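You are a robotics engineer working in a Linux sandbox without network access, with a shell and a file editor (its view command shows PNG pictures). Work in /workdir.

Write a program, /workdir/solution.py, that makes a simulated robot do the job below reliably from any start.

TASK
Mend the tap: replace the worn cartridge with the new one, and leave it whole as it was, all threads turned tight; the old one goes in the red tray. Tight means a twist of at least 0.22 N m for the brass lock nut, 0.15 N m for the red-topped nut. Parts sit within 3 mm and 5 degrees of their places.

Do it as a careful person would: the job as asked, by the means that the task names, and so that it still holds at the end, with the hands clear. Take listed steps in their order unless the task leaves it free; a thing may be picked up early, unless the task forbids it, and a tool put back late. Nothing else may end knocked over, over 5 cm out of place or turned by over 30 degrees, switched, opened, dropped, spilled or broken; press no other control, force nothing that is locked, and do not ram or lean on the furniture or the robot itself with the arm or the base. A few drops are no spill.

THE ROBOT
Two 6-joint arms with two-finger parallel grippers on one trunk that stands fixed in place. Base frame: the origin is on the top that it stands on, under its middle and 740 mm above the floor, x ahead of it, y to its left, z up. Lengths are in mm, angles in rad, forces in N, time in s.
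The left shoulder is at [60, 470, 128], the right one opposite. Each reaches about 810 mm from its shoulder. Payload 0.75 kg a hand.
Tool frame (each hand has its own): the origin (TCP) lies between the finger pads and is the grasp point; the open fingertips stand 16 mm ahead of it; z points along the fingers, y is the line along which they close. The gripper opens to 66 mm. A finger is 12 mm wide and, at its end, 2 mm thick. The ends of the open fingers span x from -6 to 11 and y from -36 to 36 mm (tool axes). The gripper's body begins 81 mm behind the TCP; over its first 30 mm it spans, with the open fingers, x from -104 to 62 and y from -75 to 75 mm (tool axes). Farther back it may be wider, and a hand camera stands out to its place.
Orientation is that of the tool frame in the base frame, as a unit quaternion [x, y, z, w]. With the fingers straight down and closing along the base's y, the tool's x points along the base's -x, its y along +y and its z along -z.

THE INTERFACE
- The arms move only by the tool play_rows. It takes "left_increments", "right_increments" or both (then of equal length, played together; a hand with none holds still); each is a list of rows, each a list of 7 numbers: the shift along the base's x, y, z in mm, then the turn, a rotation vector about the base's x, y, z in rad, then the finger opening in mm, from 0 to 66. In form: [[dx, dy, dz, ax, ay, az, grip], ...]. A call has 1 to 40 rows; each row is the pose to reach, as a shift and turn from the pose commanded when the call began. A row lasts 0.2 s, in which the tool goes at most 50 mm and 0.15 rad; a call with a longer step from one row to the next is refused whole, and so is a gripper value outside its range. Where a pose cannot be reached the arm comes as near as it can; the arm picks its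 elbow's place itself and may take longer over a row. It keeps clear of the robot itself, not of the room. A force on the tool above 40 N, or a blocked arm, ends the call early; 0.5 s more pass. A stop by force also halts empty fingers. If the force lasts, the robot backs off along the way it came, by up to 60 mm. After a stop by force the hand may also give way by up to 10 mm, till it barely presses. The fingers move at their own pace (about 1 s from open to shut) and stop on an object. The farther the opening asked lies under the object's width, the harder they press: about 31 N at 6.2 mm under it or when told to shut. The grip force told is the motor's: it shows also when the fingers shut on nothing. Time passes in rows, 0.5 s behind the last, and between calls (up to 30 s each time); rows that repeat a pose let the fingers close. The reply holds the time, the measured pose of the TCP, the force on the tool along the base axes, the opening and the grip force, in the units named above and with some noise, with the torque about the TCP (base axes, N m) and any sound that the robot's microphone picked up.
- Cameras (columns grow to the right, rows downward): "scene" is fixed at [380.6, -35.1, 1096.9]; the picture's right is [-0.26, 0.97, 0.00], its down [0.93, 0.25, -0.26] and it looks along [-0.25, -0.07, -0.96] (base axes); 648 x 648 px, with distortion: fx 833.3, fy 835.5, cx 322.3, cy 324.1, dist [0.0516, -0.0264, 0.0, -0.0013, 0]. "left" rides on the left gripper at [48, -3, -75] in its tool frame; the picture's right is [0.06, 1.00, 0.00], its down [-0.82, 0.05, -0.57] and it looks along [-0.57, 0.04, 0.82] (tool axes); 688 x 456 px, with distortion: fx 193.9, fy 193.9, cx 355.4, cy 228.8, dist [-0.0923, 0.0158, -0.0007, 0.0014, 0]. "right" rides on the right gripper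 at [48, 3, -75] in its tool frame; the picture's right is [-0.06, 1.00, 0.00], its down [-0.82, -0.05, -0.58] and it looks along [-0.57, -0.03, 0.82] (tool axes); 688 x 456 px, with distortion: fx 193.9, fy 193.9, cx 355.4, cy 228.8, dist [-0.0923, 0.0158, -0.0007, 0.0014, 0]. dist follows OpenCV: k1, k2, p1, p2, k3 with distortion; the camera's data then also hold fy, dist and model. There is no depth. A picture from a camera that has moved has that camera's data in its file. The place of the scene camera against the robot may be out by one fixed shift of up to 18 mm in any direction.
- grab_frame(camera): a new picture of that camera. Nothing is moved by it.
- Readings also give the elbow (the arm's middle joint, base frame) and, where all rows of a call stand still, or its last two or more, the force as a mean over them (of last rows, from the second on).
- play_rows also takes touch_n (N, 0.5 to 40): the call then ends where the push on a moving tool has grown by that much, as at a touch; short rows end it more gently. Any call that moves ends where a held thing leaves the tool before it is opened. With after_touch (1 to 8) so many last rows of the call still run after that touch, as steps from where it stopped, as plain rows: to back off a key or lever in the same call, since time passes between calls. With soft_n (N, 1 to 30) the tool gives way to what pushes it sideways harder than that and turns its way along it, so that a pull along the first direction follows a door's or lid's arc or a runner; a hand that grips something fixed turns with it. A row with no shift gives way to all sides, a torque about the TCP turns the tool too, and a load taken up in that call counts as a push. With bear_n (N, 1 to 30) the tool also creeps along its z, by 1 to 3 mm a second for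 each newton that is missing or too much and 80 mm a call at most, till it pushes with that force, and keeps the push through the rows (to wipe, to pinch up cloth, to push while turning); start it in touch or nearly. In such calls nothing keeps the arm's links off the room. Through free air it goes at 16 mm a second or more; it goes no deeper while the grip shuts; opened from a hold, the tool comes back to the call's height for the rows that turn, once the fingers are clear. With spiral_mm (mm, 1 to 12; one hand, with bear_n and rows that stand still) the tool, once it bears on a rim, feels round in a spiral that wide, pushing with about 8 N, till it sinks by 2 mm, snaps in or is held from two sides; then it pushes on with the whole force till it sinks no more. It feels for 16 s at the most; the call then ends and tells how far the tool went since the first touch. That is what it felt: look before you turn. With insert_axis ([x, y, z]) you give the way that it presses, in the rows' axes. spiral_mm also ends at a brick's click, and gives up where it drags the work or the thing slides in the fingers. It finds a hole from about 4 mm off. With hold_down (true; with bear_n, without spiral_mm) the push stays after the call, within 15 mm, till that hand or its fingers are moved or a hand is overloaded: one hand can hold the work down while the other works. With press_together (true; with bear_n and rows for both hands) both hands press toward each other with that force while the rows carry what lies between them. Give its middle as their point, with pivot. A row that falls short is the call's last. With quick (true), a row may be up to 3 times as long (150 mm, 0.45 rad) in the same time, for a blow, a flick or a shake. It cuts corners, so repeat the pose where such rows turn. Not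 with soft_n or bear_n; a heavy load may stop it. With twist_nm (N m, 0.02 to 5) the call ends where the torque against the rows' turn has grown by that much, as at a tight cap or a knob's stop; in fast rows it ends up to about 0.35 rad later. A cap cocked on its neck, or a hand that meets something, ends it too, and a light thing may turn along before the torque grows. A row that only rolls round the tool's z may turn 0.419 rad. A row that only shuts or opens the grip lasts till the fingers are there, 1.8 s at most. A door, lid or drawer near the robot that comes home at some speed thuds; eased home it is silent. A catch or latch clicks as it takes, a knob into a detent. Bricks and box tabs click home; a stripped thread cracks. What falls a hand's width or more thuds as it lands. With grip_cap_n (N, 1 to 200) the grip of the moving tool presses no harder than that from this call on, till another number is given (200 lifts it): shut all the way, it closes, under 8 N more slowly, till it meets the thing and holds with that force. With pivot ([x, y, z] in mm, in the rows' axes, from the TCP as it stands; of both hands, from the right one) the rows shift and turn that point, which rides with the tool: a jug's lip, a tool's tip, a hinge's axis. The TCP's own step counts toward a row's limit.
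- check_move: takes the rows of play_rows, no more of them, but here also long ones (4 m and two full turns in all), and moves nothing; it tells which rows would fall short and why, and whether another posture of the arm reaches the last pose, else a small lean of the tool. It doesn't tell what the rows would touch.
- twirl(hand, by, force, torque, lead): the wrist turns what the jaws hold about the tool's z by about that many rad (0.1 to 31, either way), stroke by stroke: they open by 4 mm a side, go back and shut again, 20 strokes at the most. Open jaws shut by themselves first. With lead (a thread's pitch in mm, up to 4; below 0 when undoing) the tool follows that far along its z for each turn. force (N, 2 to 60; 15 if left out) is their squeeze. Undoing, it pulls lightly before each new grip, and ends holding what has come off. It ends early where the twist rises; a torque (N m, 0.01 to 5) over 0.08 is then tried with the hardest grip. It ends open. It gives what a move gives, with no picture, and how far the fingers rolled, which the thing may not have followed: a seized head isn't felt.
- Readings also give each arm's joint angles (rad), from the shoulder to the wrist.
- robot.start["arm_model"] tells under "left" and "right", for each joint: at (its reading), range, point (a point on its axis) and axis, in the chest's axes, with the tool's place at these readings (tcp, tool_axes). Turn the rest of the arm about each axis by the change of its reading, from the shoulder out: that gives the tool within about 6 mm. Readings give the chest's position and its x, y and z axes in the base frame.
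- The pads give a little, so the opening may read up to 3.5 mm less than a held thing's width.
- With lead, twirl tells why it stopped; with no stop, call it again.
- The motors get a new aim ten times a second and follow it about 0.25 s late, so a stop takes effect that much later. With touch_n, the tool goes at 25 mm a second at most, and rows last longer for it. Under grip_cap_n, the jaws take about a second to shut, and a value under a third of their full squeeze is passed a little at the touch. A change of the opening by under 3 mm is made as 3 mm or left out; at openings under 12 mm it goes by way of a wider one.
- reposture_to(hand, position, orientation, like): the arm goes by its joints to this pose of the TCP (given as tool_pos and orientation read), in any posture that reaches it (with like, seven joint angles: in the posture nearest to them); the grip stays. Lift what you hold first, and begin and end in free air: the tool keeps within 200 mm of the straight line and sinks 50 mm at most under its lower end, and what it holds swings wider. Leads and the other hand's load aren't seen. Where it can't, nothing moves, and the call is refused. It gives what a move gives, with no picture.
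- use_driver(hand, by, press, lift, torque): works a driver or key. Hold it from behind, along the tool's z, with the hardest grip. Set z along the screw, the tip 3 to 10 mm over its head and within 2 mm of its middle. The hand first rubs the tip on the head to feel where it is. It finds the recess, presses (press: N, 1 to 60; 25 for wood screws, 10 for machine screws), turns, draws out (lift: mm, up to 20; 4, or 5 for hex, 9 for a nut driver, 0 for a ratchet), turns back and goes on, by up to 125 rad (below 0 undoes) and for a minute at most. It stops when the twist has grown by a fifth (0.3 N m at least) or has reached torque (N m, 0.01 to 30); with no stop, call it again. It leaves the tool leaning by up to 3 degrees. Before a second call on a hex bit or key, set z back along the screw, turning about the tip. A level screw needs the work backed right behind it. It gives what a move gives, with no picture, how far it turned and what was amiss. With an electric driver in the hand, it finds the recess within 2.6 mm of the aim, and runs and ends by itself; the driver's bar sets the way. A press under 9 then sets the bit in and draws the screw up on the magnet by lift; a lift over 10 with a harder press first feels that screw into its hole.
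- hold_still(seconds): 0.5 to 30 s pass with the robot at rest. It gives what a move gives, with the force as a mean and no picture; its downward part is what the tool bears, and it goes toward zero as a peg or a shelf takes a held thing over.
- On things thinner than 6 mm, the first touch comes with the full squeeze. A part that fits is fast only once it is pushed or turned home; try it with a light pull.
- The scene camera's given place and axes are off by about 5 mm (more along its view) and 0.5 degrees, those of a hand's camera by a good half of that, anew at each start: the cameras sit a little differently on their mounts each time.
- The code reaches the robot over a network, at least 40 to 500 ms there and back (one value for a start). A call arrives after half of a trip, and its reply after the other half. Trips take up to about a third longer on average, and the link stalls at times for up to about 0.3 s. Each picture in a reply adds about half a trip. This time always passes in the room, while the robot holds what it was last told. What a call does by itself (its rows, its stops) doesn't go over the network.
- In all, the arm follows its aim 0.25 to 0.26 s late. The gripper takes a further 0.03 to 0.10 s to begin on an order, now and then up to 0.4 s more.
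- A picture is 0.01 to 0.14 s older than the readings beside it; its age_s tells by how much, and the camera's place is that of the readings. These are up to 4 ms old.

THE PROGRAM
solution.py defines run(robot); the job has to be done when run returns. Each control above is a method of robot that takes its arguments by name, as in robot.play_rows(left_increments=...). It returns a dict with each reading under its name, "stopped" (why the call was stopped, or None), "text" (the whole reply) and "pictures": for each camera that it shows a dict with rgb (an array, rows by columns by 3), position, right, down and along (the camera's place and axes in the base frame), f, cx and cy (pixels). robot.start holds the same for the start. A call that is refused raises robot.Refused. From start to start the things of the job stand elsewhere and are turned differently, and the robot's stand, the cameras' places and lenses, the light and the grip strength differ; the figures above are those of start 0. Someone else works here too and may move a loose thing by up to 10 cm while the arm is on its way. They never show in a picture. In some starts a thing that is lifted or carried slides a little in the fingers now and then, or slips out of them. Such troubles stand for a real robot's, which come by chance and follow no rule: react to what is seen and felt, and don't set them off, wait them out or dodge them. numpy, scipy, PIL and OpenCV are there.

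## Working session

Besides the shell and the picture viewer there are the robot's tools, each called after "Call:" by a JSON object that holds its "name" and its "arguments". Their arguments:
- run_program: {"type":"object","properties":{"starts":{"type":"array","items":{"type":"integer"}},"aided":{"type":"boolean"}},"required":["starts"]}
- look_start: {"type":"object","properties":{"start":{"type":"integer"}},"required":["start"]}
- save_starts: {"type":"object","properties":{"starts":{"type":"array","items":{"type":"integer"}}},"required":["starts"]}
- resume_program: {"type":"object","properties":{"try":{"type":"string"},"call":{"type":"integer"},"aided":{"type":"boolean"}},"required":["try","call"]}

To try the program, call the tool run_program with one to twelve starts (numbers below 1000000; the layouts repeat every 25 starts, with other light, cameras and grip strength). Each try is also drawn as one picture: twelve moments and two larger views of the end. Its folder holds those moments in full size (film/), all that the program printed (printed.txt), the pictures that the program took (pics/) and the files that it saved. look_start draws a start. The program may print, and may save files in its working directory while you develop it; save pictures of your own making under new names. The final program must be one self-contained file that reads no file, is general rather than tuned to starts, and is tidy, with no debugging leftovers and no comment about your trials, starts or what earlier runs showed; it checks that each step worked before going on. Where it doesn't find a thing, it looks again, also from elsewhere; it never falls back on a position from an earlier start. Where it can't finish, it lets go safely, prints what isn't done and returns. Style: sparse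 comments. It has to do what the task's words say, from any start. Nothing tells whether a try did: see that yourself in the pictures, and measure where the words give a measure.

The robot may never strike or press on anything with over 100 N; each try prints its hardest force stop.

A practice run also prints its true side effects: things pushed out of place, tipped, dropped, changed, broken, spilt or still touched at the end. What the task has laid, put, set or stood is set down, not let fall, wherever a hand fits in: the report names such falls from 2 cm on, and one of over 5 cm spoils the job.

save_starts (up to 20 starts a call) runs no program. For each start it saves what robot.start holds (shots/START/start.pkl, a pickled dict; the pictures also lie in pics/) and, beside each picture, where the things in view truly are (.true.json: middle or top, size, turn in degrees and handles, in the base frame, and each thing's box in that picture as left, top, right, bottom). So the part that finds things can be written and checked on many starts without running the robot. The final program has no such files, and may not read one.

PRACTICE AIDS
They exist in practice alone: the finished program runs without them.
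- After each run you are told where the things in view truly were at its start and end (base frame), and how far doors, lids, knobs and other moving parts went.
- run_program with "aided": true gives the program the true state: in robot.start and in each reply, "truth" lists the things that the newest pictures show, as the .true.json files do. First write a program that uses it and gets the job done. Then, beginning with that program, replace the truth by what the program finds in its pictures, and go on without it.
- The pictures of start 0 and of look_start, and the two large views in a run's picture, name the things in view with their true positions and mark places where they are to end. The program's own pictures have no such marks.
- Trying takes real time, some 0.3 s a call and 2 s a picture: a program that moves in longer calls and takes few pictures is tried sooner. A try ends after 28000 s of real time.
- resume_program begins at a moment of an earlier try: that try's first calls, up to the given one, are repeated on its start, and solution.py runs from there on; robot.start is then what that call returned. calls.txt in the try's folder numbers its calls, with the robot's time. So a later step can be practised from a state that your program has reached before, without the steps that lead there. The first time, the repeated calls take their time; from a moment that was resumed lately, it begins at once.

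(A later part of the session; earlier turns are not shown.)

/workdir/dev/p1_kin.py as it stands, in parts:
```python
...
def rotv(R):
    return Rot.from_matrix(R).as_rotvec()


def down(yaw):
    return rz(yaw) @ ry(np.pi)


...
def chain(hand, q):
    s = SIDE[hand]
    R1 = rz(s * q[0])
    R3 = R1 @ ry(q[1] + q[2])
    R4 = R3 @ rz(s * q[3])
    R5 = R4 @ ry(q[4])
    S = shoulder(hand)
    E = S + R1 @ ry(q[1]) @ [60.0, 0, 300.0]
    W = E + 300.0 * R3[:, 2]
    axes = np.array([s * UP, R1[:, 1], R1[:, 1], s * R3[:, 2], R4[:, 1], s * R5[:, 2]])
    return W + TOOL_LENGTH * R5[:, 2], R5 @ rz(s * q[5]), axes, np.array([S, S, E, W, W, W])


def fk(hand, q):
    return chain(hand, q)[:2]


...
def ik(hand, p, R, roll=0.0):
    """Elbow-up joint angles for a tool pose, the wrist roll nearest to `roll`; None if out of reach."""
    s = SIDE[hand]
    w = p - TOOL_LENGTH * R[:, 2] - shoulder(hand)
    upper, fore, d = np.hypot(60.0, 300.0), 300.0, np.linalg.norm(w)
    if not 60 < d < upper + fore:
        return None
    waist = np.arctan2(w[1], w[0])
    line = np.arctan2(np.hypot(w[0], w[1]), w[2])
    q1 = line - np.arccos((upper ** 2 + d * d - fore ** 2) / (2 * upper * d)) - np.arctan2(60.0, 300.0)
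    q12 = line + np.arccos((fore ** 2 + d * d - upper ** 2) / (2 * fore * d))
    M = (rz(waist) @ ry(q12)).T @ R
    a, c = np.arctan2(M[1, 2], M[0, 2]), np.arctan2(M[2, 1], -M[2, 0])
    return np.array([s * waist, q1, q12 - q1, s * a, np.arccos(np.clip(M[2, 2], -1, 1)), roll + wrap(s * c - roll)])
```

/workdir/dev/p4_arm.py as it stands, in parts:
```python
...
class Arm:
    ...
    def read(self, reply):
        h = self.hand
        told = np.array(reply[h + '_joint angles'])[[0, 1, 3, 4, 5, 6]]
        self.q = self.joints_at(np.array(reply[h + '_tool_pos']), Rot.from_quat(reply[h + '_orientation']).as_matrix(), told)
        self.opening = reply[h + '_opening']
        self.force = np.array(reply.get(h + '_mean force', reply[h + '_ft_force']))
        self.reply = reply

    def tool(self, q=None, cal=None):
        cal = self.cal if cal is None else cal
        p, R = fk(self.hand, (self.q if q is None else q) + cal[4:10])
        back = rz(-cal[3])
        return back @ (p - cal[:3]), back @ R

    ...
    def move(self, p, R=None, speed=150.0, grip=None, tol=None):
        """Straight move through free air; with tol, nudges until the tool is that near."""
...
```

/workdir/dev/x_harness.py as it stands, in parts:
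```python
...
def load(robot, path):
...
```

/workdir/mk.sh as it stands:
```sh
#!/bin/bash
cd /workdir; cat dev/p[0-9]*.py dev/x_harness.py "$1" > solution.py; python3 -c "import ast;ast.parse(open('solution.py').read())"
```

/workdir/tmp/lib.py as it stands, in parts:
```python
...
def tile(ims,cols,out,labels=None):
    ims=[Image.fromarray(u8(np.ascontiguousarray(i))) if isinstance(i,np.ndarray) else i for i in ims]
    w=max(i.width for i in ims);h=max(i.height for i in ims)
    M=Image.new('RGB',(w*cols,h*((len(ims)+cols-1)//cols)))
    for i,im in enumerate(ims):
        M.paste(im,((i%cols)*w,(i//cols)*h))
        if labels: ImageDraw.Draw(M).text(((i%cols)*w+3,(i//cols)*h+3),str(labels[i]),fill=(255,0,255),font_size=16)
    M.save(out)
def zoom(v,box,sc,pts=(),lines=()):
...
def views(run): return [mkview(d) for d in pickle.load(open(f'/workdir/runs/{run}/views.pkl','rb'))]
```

Call:
{"name": "run_program", "arguments": {"starts": [0], "aided": true}}

```text
start 0: the program ran to its end; ended at 191 s after 69 calls; force stops 0; side effects: tap head is still touched; picture: runs/006_start0/film.png
truly, at the start (base frame, mm): new cartridge middle [116.0, -299.0, 44.0], turned 72.0 degrees; cross handle middle [115.0, -50.0, 138.0], turned 90.0 degrees; gold dome cover middle [115.0, -50.0, 99.0], turned 90.0 degrees; red-topped nut top [-135.0, -50.0, 0.0], turned 90.0 degrees; scrap tray top [112.0, 124.0, 4.0], turned 96.0 degrees
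truly, at the end (base frame, mm): new cartridge middle [116.0, -299.0, 44.0], turned 72.0 degrees; cross handle middle [115.0, -50.0, 138.0], turned 90.0 degrees; gold dome cover middle [115.0, -50.0, 99.0], turned 90.0 degrees; red-topped nut top [-135.0, -50.0, 0.0], turned 90.0 degrees; scrap tray top [112.0, 124.0, 4.0], turned 96.0 degrees; red tray middle [112.0, 124.0, 15.0], turned 96.0 degrees; tap leaflet middle [-222.0, -188.0, 133.0], turned 94.0 degrees
  -1.16 195.32] tilt=[-0.22 -0.28] yaw=0.1 open=40.0 gf=0.0 F=[ -0.7 -12.1  -4.4] M=[0.12, -0.1, 0.05] dev=[ 6. 10. -7. -1. -2.  6.] 
#18 t=32.4 move           p=[  1.03  -0.45 195.8 ] tilt=[ 0.   -0.05] yaw=0.1 open=40.0 gf=0.0 F=[-1.49 -9.24 -2.92] M=[-0.08, 0.15, 0.06] dev=[-5. 10. -6. -1. -2.  6.] 
#26 t=42.0 settled        p=[ -0.07   0.14 194.72] tilt=[-0.11  0.06] yaw=0.1 open=40.0 gf=0.1 F=[ 0.3 -8.9 -3. ] M=[0.12, 0.05, 0.13] dev=[ 4. 10. -8. -1.  2.  6.] 
#27 t=43.1 move           p=[ -1.16   0.59 194.39] tilt=[ 0.23 -0.53] yaw=0.1 open=40.0 gf=0.1 F=[ -0.41 -11.56  -4.41] M=[0.09, 0.01, 0.1] dev=[ 1.  6. -4.  1. -2.  2.] 
#35 t=52.6 settled        p=[ -0.27   0.81 195.29] tilt=[ 0.23 -0.17] yaw=0.3 open=40.0 gf=0.1 F=[ -1.4 -10.   -3.1] M=[0.0, 0.08, 0.11] dev=[-6.  9. -6.  1. -2.  6.] 
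#36 t=53.8 move           p=[ -3.14  -2.31 199.99] tilt=[-0.23 -0.19] yaw=-0.1 open=40.0 gf=0.0 F=[1.9  9.93 1.51] M=[0.0, -0.08, 0.12] dev=[  6. -10.   8.  -1.  -2.   5.] 
#44 t=63.3 settled        p=[ -3.02  -3.39 199.18] tilt=[-0.34  0.05] yaw=0.4 open=40.0 gf=0.1 F=[-2.5 -7.7 -3.2] M=[0.13, -0.04, -0.1] dev=[-3. 10. -8. -1.  2.  5.] 
#45 t=64.5 move           p=[  0.73   0.7  191.63] tilt=[-0.11 -0.06] yaw=-0.1 open=40.0 gf=0.0 F=[-0.5   1.56  3.92] M=[-0.11, 0.08, 0.12] dev=[-3.  7.  8. -1. -2.  6.] 
#53 t=73.9 settled        p=[  0.54  -0.38 189.83] tilt=[-0.22 -0.05] yaw=-0.1 open=40.0 gf=0.2 F=[0.1 9.3 1.5] M=[0.09, 0.05, -0.13] dev=[ -2. -10.   7.  -1.   1.  -4.] 
SAVED s0 at call 53
#62 t=85.5 at nut         p=[ -0.29   0.45 171.5 ] tilt=[0.13 0.17] yaw=0.0 open=40.0 gf=0.0 F=[ 0.6  7.1 -1.1] M=[0.09, 0.08, 0.1] dev=[-6. -9.  8.  1.  2.  4.] 
#64 t=87.8 closed         p=[ -0.29  -0.26 172.39] tilt=[0.13 0.17] yaw=0.0 open=23.8 gf=31.4 F=[0.8  9.41 0.06] M=[-0.34, -0.1, 0.1] dev=[-5. -6.  7.  1. -0.  5.] 
SAVED s1 at call 65
#66 t=135.6 twirl          p=[  0.23  -0.21 173.49] tilt=[0.79 0.73] yaw=-100.1 open=23.8 gf=30.8 F=[1.  3.7 1.2] M=[-0.02, 0.45, -0.11] dev=[  -9.    1.    0.   12.   10. 4535.] the arm has no room for the strokes
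       ['fingers rolled: -2.88', 'strokes: 6', 'stopped: the arm has no room for the strokes']
#68 t=190.8 twirl          p=[ -0.23   0.76 166.68] tilt=[1.9  0.32] yaw=-99.0 open=33.6 gf=31.2 F=[ 0.7 -1.5  4. ] M=[0.02, 0.19, 0.02] dev=[ -20.   -9.   -9.   32.   23. 4540.] the arm has no room for the strokes
       ['fingers rolled: -0.052', 'strokes: 3', 'stopped: the arm has no room for the strokes']
SAVED s2 at call 69
```

```bash
cd /workdir && head -20 runs/006_start0/printed.txt && cat > tmp/show.py <<'E'
exec(open('/workdir/tmp/lib.py').read())
# show.py run cols scale box [indices or label prefixes]
run,cols,sc,box=sys.argv[1],int(sys.argv[2]),float(sys.argv[3]),eval(sys.argv[4])
V=views(run);sel=sys.argv[5:]
idx=[i for i,v in enumerate(V) if not sel or str(i) in sel or any(v.label.startswith(s) for s in sel if not s.isdigit())]
tile([zoom(V[i],box,sc) for i in idx],cols,'/workdir/tmp/a.png',[f'{i} {V[i].label}' for i in idx])
E
python3 tmp/show.py 006_start0 4 3 280,100,430,250 at closed twirl
```

```text
/workdir/runs/006_start0 True
#1 t=4.6 view           p=[ 20.3 -19.4 258.7] tilt=[-0.11 -0.34] yaw=-0.1 open=66.1 gf=0.0 F=[ -1.14 -11.19  -6.92] M=[0.12, 0.08, 0.15] dev=[ 6.  4. -4. -1. -2.  5.] 
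[81, 32]
#3 t=9.2 view           p=[ -0.95   1.19 228.25] tilt=[ 0.18 -0.3 ] yaw=74.8 open=66.1 gf=0.2 F=[1.22 2.99 4.11] M=[-0.07, 0.09, -0.07] dev=[ 1.  3.  8.  1. -2. -4.] 
[72, 32]
#5 t=15.7 view           p=[  0.51  -0.87 212.48] tilt=[-0.05 -0.27] yaw=-45.7 open=66.1 gf=0.0 F=[ 0.25  2.98 -0.71] M=[0.12, -0.03, 0.11] dev=[ -4. -10.  -0.  -1.   2.   6.] 
[64, 27]
#7 t=19.7 view           p=[ -0.83   0.72 196.25] tilt=[-0.19 -0.02] yaw=16.9 open=66.1 gf=0.1 F=[0.47 1.52 2.72] M=[0.04, -0.08, -0.12] dev=[ 5.  7. -0. -1.  2. -6.] 
[61, 31]
[107.37 -49.43   0.5 ] [-0.75 -0.   -1.05  0.43  2.13  0.09 -0.11] [-1.61 -0.81 -2.13] [-0.17 -0.18  0.08]
#9 t=21.7 move           p=[ -1.25  -1.08 193.52] tilt=[-0.22 -0.4 ] yaw=0.5 open=40.0 gf=0.1 F=[ 1.99 10.95  3.59] M=[-0.15, -0.08, 0.14] dev=[  4. -10.   5.  -1.  -2.   6.] 
#17 t=31.2 settled        p=[ -0.06  -1.16 195.32] tilt=[-0.22 -0.28] yaw=0.1 open=40.0 gf=0.0 F=[ -0.7 -12.1  -4.4] M=[0.12, -0.1, 0.05] dev=[ 6. 10. -7. -1. -2.  6.] 
#18 t=32.4 move           p=[  1.03  -0.45 195.8 ] tilt=[ 0.   -0.05] yaw=0.1 open=40.0 gf=0.0 F=[-1.49 -9.24 -2.92] M=[-0.08, 0.15, 0.06] dev=[-5. 10. -6. -1. -2.  6.] 
#26 t=42.0 settled        p=[ -0.07   0.14 194.72] tilt=[-0.11  0.06] yaw=0.1 open=40.0 gf=0.1 F=[ 0.3 -8.9 -3. ] M=[0.12, 0.05, 0.13] dev=[ 4. 10. -8. -1.  2.  6.] 
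#27 t=43.1 move           p=[ -1.16   0.59 194.39] tilt=[ 0.23 -0.53] yaw=0.1 open=40.0 gf=0.1 F=[ -0.41 -11.56  -4.41] M=[0.09, 0.01, 0.1] dev=[ 1.  6. -4.  1. -2.  2.] 
#35 t=52.6 settled        p=[ -0.27   0.81 195.29] tilt=[ 0.23 -0.17] yaw=0.3 open=40.0 gf=0.1 F=[ -1.4 -10.   -3.1] M=[0.0, 0.08, 0.11] dev=[-6.  9. -6.  1. -2.  6.] 
#36 t=53.8 move           p=[ -3.14  -2.31 199.99] tilt=[-0.23 -0.19] yaw=-0.1 open=40.0 gf=0.0 F=[1.9  9.93 1.51] M=[0.0, -0.08, 0.12] dev=[  6. -10.   8.  -1.  -2.   5.] 
#44 t=63.3 settled        p=[ -3.02  -3.39 199.18] tilt=[-0.34  0.05] yaw=0.4 open=40.0 gf=0.1 F=[-2.5 -7.7 -3.2] M=[0.13, -0.04, -0.1] dev=[-3. 10. -8. -1.  2.  5.] 
#45 t=64.5 move           p=[  0.73   0.7  191.63] tilt=[-0.11 -0.06] yaw=-0.1 open=40.0 gf=0.0 F=[-0.5   1.56  3.92] M=[-0.11, 0.08, 0.12] dev=[-3.  7.  8. -1. -2.  6.] 
#53 t=73.9 settled        p=[  0.54  -0.38 189.83] tilt=[-0.22 -0.05] yaw=-0.1 open=40.0 gf=0.2 F=[0.1 9.3 1.5] M=[0.09, 0.05, -0.13] dev=[ -2. -10.   7.  -1.   1.  -4.] 
```

View /workdir/tmp/a.png

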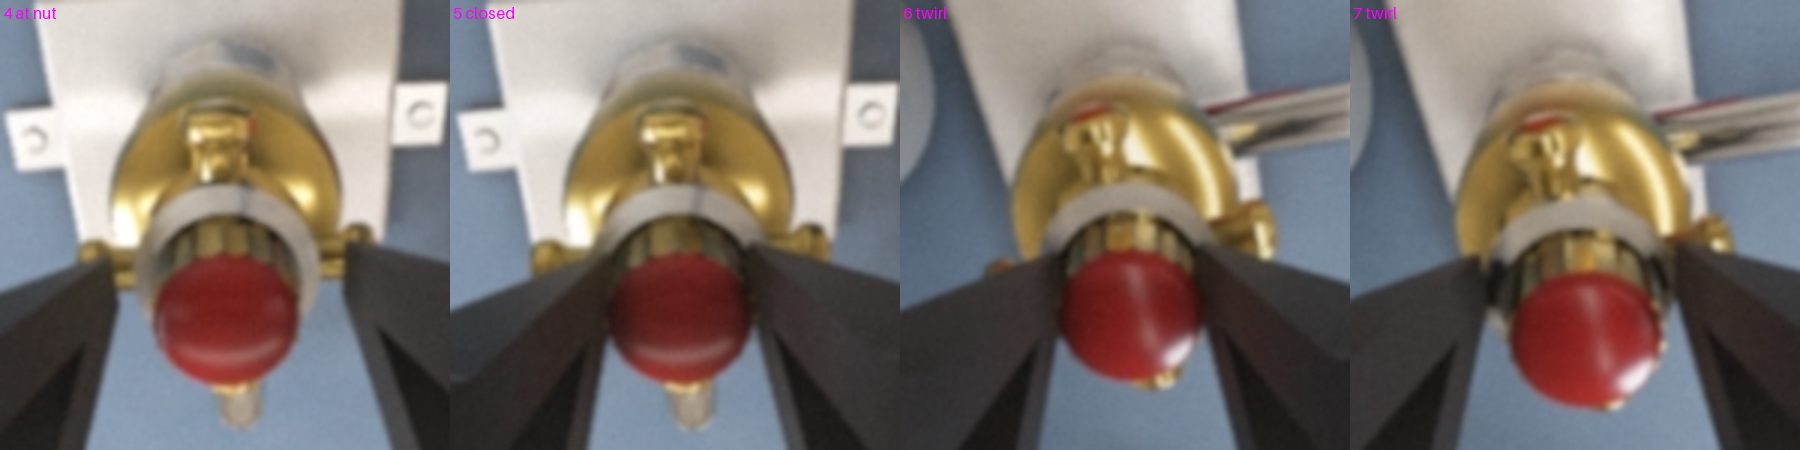

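```bash
cd /workdir && sed -i 's/\[60.0, 0, 300.0\]/[59.55, 0, 300.0]/; s/np.hypot(60.0, 300.0)/np.hypot(59.55, 300.0)/; s/np.arctan2(60.0, 300.0)/np.arctan2(59.55, 300.0)/' dev/p1_kin.py && cat > tmp/an7.py <<'E'
exec(open('tmp/lib.py').read())
for run in ['005_start0','005_start19','005_start3']:
    log=pickle.load(open(f'runs/{run}/log.pkl','rb'))
    gos=[e for e in log if e['kind']=='go'][1:];h=gos[0]['h'];E=[]
    for e in gos:
        r=e['r'];qr=np.array(r[h+'_joint angles'])[[0,1,3,4,5,6]]
        p,R,ax,pt=chain(h,qr);Rm=Rot.from_quat(r[h+'_orientation']).as_matrix()
        E.append(np.r_[r[h+'_tool_pos']-p,1000*rotv(Rm@R.T),r[h+'_elbow']-pt[2]])
    print(np.mean(E,0),np.std(E,0))
E
python3 tmp/an7.py
cat > dev/e2.py <<'E'

def run(robot):
    arm, = load(robot, '/workdir/runs/006_start0/s0.pkl')
    arm.move((0, 0, 205), down(0))
    base = arm.aim.copy(); q0 = arm.q.copy(); log = []
    amp = np.array([12, 18, 18, 6, 6, 12]) * 1e-3
    for k in list(range(1, 9)) + list(range(7, -9, -1)) + list(range(-7, 9)) + [8, 8, 8] + [-8, -8, 4, 4, -4, 8, 0]:
        p0, R0 = fk('right', arm.aim); arm.aim = base + amp * k / 8; p, R = fk('right', arm.aim)
        row = [float(v) for v in (*(p - p0), *rotv(R @ R0.T), 40)]
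        arm.read(arm.robot.play_rows(right_increments=[row, row]))
        told = np.array(arm.reply['right_joint angles'])[[0, 1, 3, 4, 5, 6]]
        print(k, 'q', np.round((arm.q - q0) * 1e3, 1), 'aim-q', np.round((arm.aim - arm.q) * 1e3, 1), 'told', np.round((told - q0) * 1e3), arm.tool()[0], arm.force, arm.reply['t'])
E
./mk.sh dev/e2.py
```

```text
[-0.01 -0.01  0.05  0.45 -0.51 -0.6  -0.17  0.1   0.09] [0.24 0.2  0.29 1.2  0.93 1.05 0.29 0.35 0.27]
[ 0.15 -0.01 -0.01 -0.14 -1.01  0.71 -0.06 -0.07  0.07] [0.23 0.21 0.26 1.2  0.89 0.88 0.31 0.38 0.32]
[ 0.08 -0.01 -0.08 -0.07 -0.55 -0.45  0.01  0.06  0.11] [0.3  0.21 0.34 1.12 0.99 0.82 0.31 0.32 0.31]
```

Call:
{"name": "resume_program", "arguments": {"try": "006_start0", "call": 53, "aided": true}}

```text
start 0: the program ran to its end; ended at 124 s after 51 calls; force stops 0; side effects: none; picture: runs/007_start0/film.png
truly, at the start (base frame, mm): new cartridge middle [116.0, -299.0, 44.0], turned 72.0 degrees; cross handle middle [115.0, -50.0, 138.0], turned 90.0 degrees; gold dome cover middle [115.0, -50.0, 99.0], turned 90.0 degrees; red-topped nut top [-135.0, -50.0, 0.0], turned 90.0 degrees; scrap tray top [112.0, 124.0, 4.0], turned 96.0 degrees
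truly, at the end (base frame, mm): new cartridge middle [116.0, -299.0, 44.0], turned 72.0 degrees; cross handle middle [115.0, -50.0, 138.0], turned 90.0 degrees; gold dome cover middle [115.0, -50.0, 99.0], turned 90.0 degrees; red-topped nut top [-135.0, -50.0, 0.0], turned 90.0 degrees; scrap tray top [112.0, 124.0, 4.0], turned 96.0 degrees; red tray middle [112.0, 124.0, 15.0], turned 96.0 degrees; tap leaflet middle [-222.0, -188.0, 133.0], turned 94.0 degrees
2 -0.3  1.6 -2.7  2.6] told [  4. -11. -12.   2.   6.   6.] [ -0.59  -0.18 212.15] [ 0.8 -3.1 -0.1] 109.5
4 q [  6.1 -11.   -9.4   1.9   2.9   9.6] aim-q [ 5.4 -4.1 -0.6  2.3  0.6  2.4] told [  6. -11.  -9.   2.   3.   7.] [ -1.28  -0.1  211.35] [1.4 2.6 4.4] 110.5
5 q [  6.  -12.1   0.3   3.3   0.3   7.7] aim-q [ 7.  -0.8 -8.1  1.7  3.9  5.8] told [  6. -11.  -0.   4.   1.   9.] [ -1.66  -1.58 208.85] [ 0.8 -1.6  2.3] 111.5
6 q [  7.  -10.7   2.4   3.1  -1.1  10.9] aim-q [ 7.5  0.1 -7.9  2.6  6.1  4.1] told [  7. -11.   4.   4.  -1.   9.] [ -2.06  -1.58 207.65] [1.1 1.4 4. ] 112.6
7 q [10.7 -5.1  3.9  3.8  6.1 12.5] aim-q [ 5.3 -3.3 -7.1  2.7 -0.4  4. ] told [11. -4.  4.  5.  8. 13.] [ -3.83  -2.69 204.86] [ 1.3 -2.2  2. ] 113.6
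8 q [13.  -5.3 10.5  3.8 -0.3 15. ] aim-q [  4.5  -0.8 -11.5   3.4   6.7   3. ] told [13. -4.  9.  5.  1. 14.] [ -4.82  -2.7  202.95] [1.7 2.7 3.1] 114.6
8 q [13.  -5.6 11.6  3.8 -1.1 15.1] aim-q [  4.5  -0.5 -12.6   3.4   7.5   2.9] told [13. -4. 11.  5.  1. 14.] [ -4.82  -2.8  202.75] [1.16 1.81 2.82] 115.6
8 q [13.3 -4.2 10.   3.6  1.2 15.3] aim-q [  4.2  -1.9 -11.    3.6   5.3   2.7] told [13. -4. 11.  5.  1. 14.] [ -4.92  -2.8  202.66] [1.   1.38 2.66] 116.5
8 q [13.5 -4.6 11.2  3.6  0.3 15.6] aim-q [  4.   -1.5 -12.2   3.6   6.1   2.4] told [13. -4. 11.  5.  1. 14.] [ -5.02  -2.9  202.45] [1.08 1.2  2.36] 117.5
-8 q [  1.6 -15.  -24.5  -7.5  -3.3   4.9] aim-q [ -8.1 -27.  -12.5   2.7  -2.2 -10.9] told [  0. -15. -26.  -5.  -2.   4.] [  2.86   3.33 217.71] [-0.6  4.6 -1.7] 118.5
-8 q [  0.2 -15.8 -26.4  -5.1  -4.5   3.4] aim-q [ -6.7 -26.3 -10.6   0.3  -1.1  -9.4] told [  0. -16. -26.  -5.  -4.   4.] [  3.05   3.83 218.63] [-0.23  5.38 -0.83] 119.5
4 q [ 6.  -9.3 -9.9  2.1 -0.5  3.6] aim-q [ 5.5 -5.8 -0.1  2.1  4.   8.4] told [  6.  -9. -10.   2.   1.   4.] [ -1.19   0.81 210.77] [1.3 1.4 3.7] 120.5
4 q [  6.1  -8.2 -10.8   1.9   1.3   3.6] aim-q [ 5.4 -6.9  0.8  2.3  2.2  8.4] told [  6.  -8. -10.   2.   1.   4.] [ -1.19   0.72 210.57] [0.4  1.91 3.99] 121.4
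-4 q [  4.6  -9.  -10.5   0.1  -0.4   2.2] aim-q [ -5.1 -24.1 -17.5  -1.9  -2.2  -2.2] told [  4.  -9. -10.   2.   1.   2.] [ -0.2    0.84 210.85] [-0.9 -1.1 -5.4] 122.4
8 q [13.   1.  -3.5  4.1  3.4  8.8] aim-q [ 4.5 -7.1  2.5  3.1  3.1  9.2] told [13.  1. -3.  4.  5.  9.] [ -4.66  -0.11 204.5 ] [1.6 2.5 3.5] 123.4
0 q [ 9.   1.2 -4.5  2.3  1.8  4.9] aim-q [ -3.5 -25.3 -14.5  -1.1  -1.3   1.1] told [ 9.  1. -3.  4.  1.  6.] [ -2.57   0.25 204.69] [-1.6  2.  -3.2] 124.4
```

```bash
cd /workdir && cat runs/007_start0/printed.txt | cut -c1-170 | head -44
```

```text
1 q [-0.4 -2.1  0.7  0.6 -4.5 -0.3] aim-q [  7.4 -19.7 -17.4   1.3   5.7   7.8] told [ 0. -2. -0.  2. -4. -0.] [  1.71  -0.23 204.57] [ 1.1  4.4 -1.5] 76.1
2 q [ 0.3 -2.6  0.1  0.   2.5  0.2] aim-q [  8.2 -16.9 -14.6   2.7  -0.6   8.8] told [ 0. -2. -0.  2.  3. -0.] [  1.43  -1.54 204.95] [ 0.9 -0.9 -1.9] 77.0
3 q [ 2.9 -2.  -1.5  0.5 -0.4  2.9] aim-q [  7.1 -15.3 -10.8   3.    3.    7.6] told [ 2. -2. -2.  2. -1.  2.] [  0.32  -0.48 205.16] [1.1 2.6 0.5] 78.0
4 q [ 7.1 -3.4  1.1  0.9 -5.4  7.1] aim-q [  4.4 -11.7 -11.1   3.3   8.8   4.9] told [ 7. -2. -0.  2. -4.  7.] [ -1.47   0.07 204.97] [2.4 8.  3.7] 79.0
5 q [ 6.9 -2.7  0.   4.5 -0.6  6.8] aim-q [  6.1 -10.1  -7.8   0.5   4.8   6.7] told [ 7. -2. -0.  5.  1.  7.] [ -2.17  -0.54 204.99] [0.6 0.2 0.5] 80.0
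6 q [11.2 -0.8  0.2  1.6  7.2 11. ] aim-q [ 3.3 -9.8 -5.7  4.1 -2.3  4. ] told [11. -1. -0.  2.  8. 11.] [ -3.54  -1.88 204.16] [ 0.8 -8.  -1.7] 81.0
7 q [10.8 -0.4  1.1  5.5  6.2 10.6] aim-q [ 5.2 -8.  -4.4  0.9 -0.5  5.9] told [11.  1. -2.  5.  8. 11.] [ -4.14  -1.78 203.69] [ 0.4 -6.6 -0.8] 82.0
8 q [12.1  2.7 -0.8  5.2  9.2 11.9] aim-q [ 5.4 -8.8 -0.2  2.  -2.7  6.1] told [11.  3. -2.  7. 10. 13.] [ -4.64  -1.69 202.99] [ 0.9 -5.5 -1.4] 82.9
7 q [12.8  3.  -0.2  5.  10.3 12.6] aim-q [  3.2 -11.3  -3.1   1.4  -4.6   3.9] told [13.  5. -2.  7. 12. 13.] [ -4.93  -1.99 202.69] [-0.1 -8.3 -2.4] 83.9
6 q [12.9  3.3 -0.7  5.2  8.5 12.7] aim-q [  1.6 -13.9  -4.8   0.5  -3.5   2.3] told [13.  5. -2.  7. 10. 13.] [ -4.94  -1.49 202.7 ] [ 0.2  0.  -0.2] 84.9
5 q [13.1  3.6 -1.8  4.8 13.2 12.8] aim-q [ -0.1 -16.5  -6.    0.1  -9.    0.7] told [13.  5. -2.  7. 13. 13.] [ -5.03  -2.2  202.89] [-0.5 -9.5 -4.9] 85.9
4 q [12.7  3.7 -2.6  3.4  7.8 12.5] aim-q [ -1.2 -18.8  -7.4   0.8  -4.3  -0.5] told [13.  5. -3.  4.  8. 13.] [ -4.44  -0.99 203.09] [-0.4  0.2 -1. ] 86.8
3 q [12.6  3.  -2.2  1.6  5.9 12.5] aim-q [ -2.6 -20.3 -10.    1.8  -3.2  -2. ] told [13.  3. -3.  2.  6. 13.] [ -4.05  -0.79 203.28] [ 0.6  1.7 -2.3] 87.8
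2 q [11.9  2.9 -7.9  1.6 11.6 11.6] aim-q [ -3.4 -22.5  -6.6   1.1  -9.6  -2.6] told [13.  3. -9.  2. 12. 11.] [ -3.75  -0.79 204.98] [-1.4 -4.5 -5.3] 88.8
1 q [11.   2.4 -7.8  0.3  3.8 10.8] aim-q [ -4.  -24.2  -9.    1.6  -2.7  -3.3] told [11.  3. -9.  2.  5. 11.] [ -2.97   0.62 205.18] [-0.4  6.  -1.8] 89.8
0 q [10.2  0.3 -9.2  0.9  1.3  9.9] aim-q [ -4.7 -24.4  -9.8   0.3  -0.9  -3.9] told [11.  1. -9.  2.  3. 11.] [ -2.68   1.22 206.49] [-0.7  6.4 -1.2] 90.8
-1 q [ 10.4  -2.7 -11.5   0.9   6.7  10. ] aim-q [ -6.4 -23.6  -9.7  -0.5  -7.   -5.5] told [  9.  -2. -12.   2.   6.  11.] [ -2.87   0.39 208.47] [-2.5 -3.5 -5.4] 91.8
-2 q [ 10.2  -2.7 -12.6   1.1   5.7   9.8] aim-q [ -7.7 -25.9 -10.9  -1.4  -6.8  -6.8] told [  9.  -2. -12.   2.   6.  11.] [ -2.78   0.79 208.78] [-0.6  2.2 -3. ] 92.8
-3 q [ 10.2  -3.4 -15.   -6.5   4.1   9.7] aim-q [ -9.2 -27.5 -10.7   5.4  -5.9  -8.2] told [  9.  -2. -17.  -3.   6.   9.] [ -1.19   1.4  209.82] [-0.6 -0.5 -5.2] 93.8
-4 q [  6.9  -6.1 -23.6  -5.9   9.2   8.1] aim-q [ -7.4 -27.   -4.4   4.1 -11.8  -8.1] told [  7.  -6. -23.  -3.  10.   7.] [  0.1    1.7  213.53] [ 0.2  3.7 -3.1] 94.8
-5 q [  7.   -5.3 -25.3  -5.5   6.2   8.2] aim-q [ -9.  -30.   -5.    2.9  -9.5  -9.7] told [  6.  -6. -24.  -3.   6.   7.] [  0.08   2.7  213.74] [-1.8 -1.5 -5.5] 95.8
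-6 q [  3.7  -8.  -26.1  -5.2   7.6   4.9] aim-q [ -7.2 -29.6  -6.4   1.9 -11.7  -7.9] told [  4.  -8. -26.  -3.   8.   4.] [  1.38   2.22 215.13] [-1.5 -0.8 -6.1] 96.8
-7 q [  0.4 -11.6 -28.6  -4.2   3.6   3.5] aim-q [ -5.4 -28.2  -6.2   0.1  -8.4  -8. ] told [  0. -13. -26.  -2.   3.   2.] [  2.66   3.04 217.44] [-0.5  1.4 -3.9] 97.8
-8 q [ -0.8 -15.4 -27.6  -3.7   2.3   0.3] aim-q [ -5.7 -26.7  -9.4  -1.1  -7.8  -6.3] told [ -1. -15. -28.  -2.   3.  -0.] [  3.06   2.74 218.73] [-0.5  2.  -3.7] 98.7
-7 q [ -0.7 -17.5 -27.7  -4.8  -3.6   0.4] aim-q [ -4.3 -22.4  -7.    0.8  -1.2  -4.9] told [ -1. -18. -28.  -2.  -4.  -0.] [  3.34   3.73 219.73] [1.3 9.8 1.2] 99.7
-6 q [ -0.6 -19.3 -25.5  -4.8  -4.    0.6] aim-q [ -2.9 -18.3  -7.    1.5  -0.   -3.6] told [ -1. -18. -28.  -2.  -2.  -0.] [  3.25   3.22 219.82] [-0.1  1.3 -1.5] 100.7
-5 q [ -1.2 -18.5 -26.7  -3.   -1.4  -0.2] aim-q [ -0.8 -16.9  -3.5   0.5  -1.9  -1.3] told [ -1. -18. -28.  -2.  -1.  -0.] [  3.15   3.03 219.83] [ 0.4  2.1 -0.2] 101.7
-4 q [ -0.5 -18.6 -26.1  -4.8  -4.1   0.6] aim-q [  0.  -14.5  -1.9   3.    1.5  -0.6] told [ -1. -18. -28.  -2.  -2.  -0.] [  3.25   3.42 219.72] [0.5 7.2 3.5] 102.6
-3 q [ -1.2 -17.8 -23.4  -5.9   2.4   1.9] aim-q [  2.2 -13.   -2.3   4.8  -4.2  -0.4] told [ -1. -18. -23.  -5.   1.  -0.] [  3.57   1.65 218.5 ] [2.  0.7 0.5] 103.6
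-2 q [ -0.9 -17.5 -23.2  -1.9   2.3   0.1] aim-q [  3.4 -11.   -0.3   1.6  -3.4   2.9] told [ -1. -18. -23.  -0.   1.  -0.] [  2.67   1.73 218.33] [0.9 1.7 0.8] 104.6
-1 q [ -0.7 -17.6 -22.8  -1.9   2.    0.4] aim-q [ 4.7 -8.7  1.6  2.4 -2.3  4.1] told [ -1. -18. -23.  -0.   1.  -0.] [  2.57   1.73 218.23] [1.3 3.3 2.9] 105.6
0 q [ -0.3 -18.1 -18.6  -0.2   0.5   3. ] aim-q [ 5.8 -6.  -0.4  1.4 -0.   3. ] told [  0. -18. -19.  -0.   1.   2.] [  1.98   1.23 217.13] [0.2 4.8 3.2] 106.6
1 q [  3.  -19.1 -10.8  -0.4  -4.1   6.4] aim-q [ 4.  -2.8 -5.9  2.4  5.3  1.1] told [  2. -18. -12.  -0.  -1.   4.] [  0.6    0.71 215.22] [1.1 2.6 2.6] 107.5
2 q [  3.1 -16.6 -13.8   0.9   2.5   6.5] aim-q [ 5.4 -3.  -0.7  1.8 -0.6  2.5] told [  2. -18. -12.   2.   1.   4.] [  0.2    0.2  215.04] [0.9 0.8 3.4] 108.5
3 q [  4.5 -11.1 -12.    1.9   5.4   7.9] aim-q [ 5.5 -6.2 -0.3  1.6 -2.7  2.6] told [  4. -11. -12.   2.   6.   6.] [ -0.59  -0.18 212.15] [ 0.8 -3.1 -0.1] 109.5
4 q [  6.1 -11.   -9.4   1.9   2.9   9.6] aim-q [ 5.4 -4.1 -0.6  2.3  0.6  2.4] told [  6. -11.  -9.   2.   3.   7.] [ -1.28  -0.1  211.35] [1.4 2.6 4.4] 110.5
5 q [  6.  -12.1   0.3   3.3   0.3   7.7] aim-q [ 7.  -0.8 -8.1  1.7  3.9  5.8] told [  6. -11.  -0.   4.   1.   9.] [ -1.66  -1.58 208.85] [ 0.8 -1.6  2.3] 111.5
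6 q [  7.  -10.7   2.4   3.1  -1.1  10.9] aim-q [ 7.5  0.1 -7.9  2.6  6.1  4.1] told [  7. -11.   4.   4.  -1.   9.] [ -2.06  -1.58 207.65] [1.1 1.4 4. ] 112.6
7 q [10.7 -5.1  3.9  3.8  6.1 12.5] aim-q [ 5.3 -3.3 -7.1  2.7 -0.4  4. ] told [11. -4.  4.  5.  8. 13.] [ -3.83  -2.69 204.86] [ 1.3 -2.2  2. ] 113.6
8 q [13.  -5.3 10.5  3.8 -0.3 15. ] aim-q [  4.5  -0.8 -11.5   3.4   6.7   3. ] told [13. -4.  9.  5.  1. 14.] [ -4.82  -2.7  202.95] [1.7 2.7 3.1] 114.6
8 q [13.  -5.6 11.6  3.8 -1.1 15.1] aim-q [  4.5  -0.5 -12.6   3.4   7.5   2.9] told [13. -4. 11.  5.  1. 14.] [ -4.82  -2.8  202.75] [1.16 1.81 2.82] 115.6
8 q [13.3 -4.2 10.   3.6  1.2 15.3] aim-q [  4.2  -1.9 -11.    3.6   5.3   2.7] told [13. -4. 11.  5.  1. 14.] [ -4.92  -2.8  202.66] [1.   1.38 2.66] 116.5
8 q [13.5 -4.6 11.2  3.6  0.3 15.6] aim-q [  4.   -1.5 -12.2   3.6   6.1   2.4] told [13. -4. 11.  5.  1. 14.] [ -5.02  -2.9  202.45] [1.08 1.2  2.36] 117.5
-8 q [  1.6 -15.  -24.5  -7.5  -3.3   4.9] aim-q [ -8.1 -27.  -12.5   2.7  -2.2 -10.9] told [  0. -15. -26.  -5.  -2.   4.] [  2.86   3.33 217.71] [-0.6  4.6 -1.7] 118.5
```

```bash
cd /workdir; ls; ls dev runs tmp; cat mk.sh; cat dev/p0_const.py dev/p1_kin.py dev/p2_cam.py
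```

```text
dev
mk.sh
pics
runs
shots
solution.py
start0
tmp
dev:
e1.py
e2.py
p0_const.py
p1_kin.py
p2_cam.py
p3_edges.py
p4_arm.py
x_harness.py

runs:
002_start1
004_start0
005_start0
005_start19
005_start3
006_start0
007_start0

tmp:
a.png
an1.py
an2.py
an3.py
an4.py
an5.py
an6.py
an7.py
ba1.py
f_005_start0.png
f_005_start19.png
f_005_start3.png
fit1.pkl
fit1.py
lib.py
m0.png
m12.png
m18.png
m6.png
mont.py
show.py
tile.py
z.png
z.py
#!/bin/bash
cd /workdir; cat dev/p[0-9]*.py dev/x_harness.py "$1" > solution.py; python3 -c "import ast;ast.parse(open('solution.py').read())"
import cv2
import numpy as np
from scipy import ndimage as ndi
from scipy.optimize import least_squares
from scipy.spatial.transform import Rotation as Rot

SIDE = {'right': 1.0, 'left': -1.0}
UP = np.array([0.0, 0.0, 1.0])
TOOL_LENGTH = 199.7
DEADBAND = np.array([5.5, 10.0, 8.0, 1.2, 1.5, 6.0]) * 1e-3

PLATE = (49.5, 64.5, 13.5)
RED_RIM = (11.75, 166.0)


class Trouble(Exception):
    """A step failed and the job cannot go on."""


def rz(a):
    c, s = np.cos(a), np.sin(a)
    return np.array([[c, -s, 0], [s, c, 0], [0, 0, 1.0]])


def ry(a):
    c, s = np.cos(a), np.sin(a)
    return np.array([[c, 0, s], [0, 1.0, 0], [-s, 0, c]])


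def rotm(w):
    return Rot.from_rotvec(w).as_matrix()


def rotv(R):
    return Rot.from_matrix(R).as_rotvec()


def down(yaw):
    return rz(yaw) @ ry(np.pi)


def wrap(a, period=2 * np.pi):
    return (a + period / 2) % period - period / 2


def shoulder(hand):
    return np.array([60.0, -470.0 * SIDE[hand], 128.0])


def chain(hand, q):
    s = SIDE[hand]
    R1 = rz(s * q[0])
    R3 = R1 @ ry(q[1] + q[2])
    R4 = R3 @ rz(s * q[3])
    R5 = R4 @ ry(q[4])
    S = shoulder(hand)
    E = S + R1 @ ry(q[1]) @ [59.55, 0, 300.0]
    W = E + 300.0 * R3[:, 2]
    axes = np.array([s * UP, R1[:, 1], R1[:, 1], s * R3[:, 2], R4[:, 1], s * R5[:, 2]])
    return W + TOOL_LENGTH * R5[:, 2], R5 @ rz(s * q[5]), axes, np.array([S, S, E, W, W, W])


def fk(hand, q):
    return chain(hand, q)[:2]


def jacobian(hand, q):
    p, _, axes, points = chain(hand, q)
    return np.vstack([np.cross(axes, p - points).T, axes.T])


def ik(hand, p, R, roll=0.0):
    """Elbow-up joint angles for a tool pose, the wrist roll nearest to `roll`; None if out of reach."""
    s = SIDE[hand]
    w = p - TOOL_LENGTH * R[:, 2] - shoulder(hand)
    upper, fore, d = np.hypot(59.55, 300.0), 300.0, np.linalg.norm(w)
    if not 60 < d < upper + fore:
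        return None
    waist = np.arctan2(w[1], w[0])
    line = np.arctan2(np.hypot(w[0], w[1]), w[2])
    q1 = line - np.arccos((upper ** 2 + d * d - fore ** 2) / (2 * upper * d)) - np.arctan2(59.55, 300.0)
    q12 = line + np.arccos((fore ** 2 + d * d - upper ** 2) / (2 * fore * d))
    M = (rz(waist) @ ry(q12)).T @ R
    a, c = np.arctan2(M[1, 2], M[0, 2]), np.arctan2(M[2, 1], -M[2, 0])
    return np.array([s * waist, q1, q12 - q1, s * a, np.arccos(np.clip(M[2, 2], -1, 1)), roll + wrap(s * c - roll)])


class View:
    """One picture with its lens and the camera pose that goes with it."""

    def __init__(self, pic):
        self.rgb = np.asarray(pic['rgb']).astype(np.float32)
        u, _, vt = np.linalg.svd(np.array([pic['right'], pic['down'], pic['along']], float).T)
        self.pose = np.array(pic['position'], float), u @ vt
        self.f = np.array([pic['f'], pic.get('fy', pic['f'])], float)
        self.c = np.array([pic['cx'], pic['cy']], float)
        self.dist = np.array(pic.get('dist', np.zeros(5)), float)

    def project(self, P, pose=None):
        p, R = pose or self.pose
        X = (np.asarray(P, float) - p) @ R
        n = np.clip(X[..., :2] / np.maximum(X[..., 2:], 1e-3), -3, 3)
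        x, y = n[..., 0], n[..., 1]
        k1, k2, p1, p2, k3 = self.dist
        r2 = x * x + y * y
        g = 1 + r2 * (k1 + r2 * (k2 + r2 * k3))
        bent = [x * g + 2 * p1 * x * y + p2 * (r2 + 2 * x * x), y * g + p1 * (r2 + 2 * y * y) + 2 * p2 * x * y]
        return np.stack(bent, -1) * self.f + self.c

    def rays(self, uv, pose=None):
        target = (np.reshape(uv, (-1, 2)) - self.c) / self.f
        n = target.copy()
        for _ in range(25):
            n += target - (self.project(np.c_[n, np.ones(len(n))], (np.zeros(3), np.eye(3))) - self.c) / self.f
        return np.c_[n, np.ones(len(n))] @ (pose or self.pose)[1].T

    def on_level(self, uv, z, pose=None):
        p, d = (pose or self.pose)[0], self.rays(uv, pose)
        return p + d * ((z - p[2]) / np.minimum(d[:, 2], -1e-3))[:, None]

    def inside(self, uv, margin=0):
        rows, cols = self.rgb.shape[:2]
        return (uv[..., 0] >= margin) & (uv[..., 0] < cols - margin) & (uv[..., 1] >= margin) & (uv[..., 1] < rows - margin)

    def sample(self, uv, img=None):
        img = self.rgb if img is None else img
        if img.ndim == 3:
            return np.stack([self.sample(uv, img[..., k]) for k in range(3)], -1)
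        return ndi.map_coordinates(img, [uv[..., 1], uv[..., 0]], order=1, mode='nearest')
```

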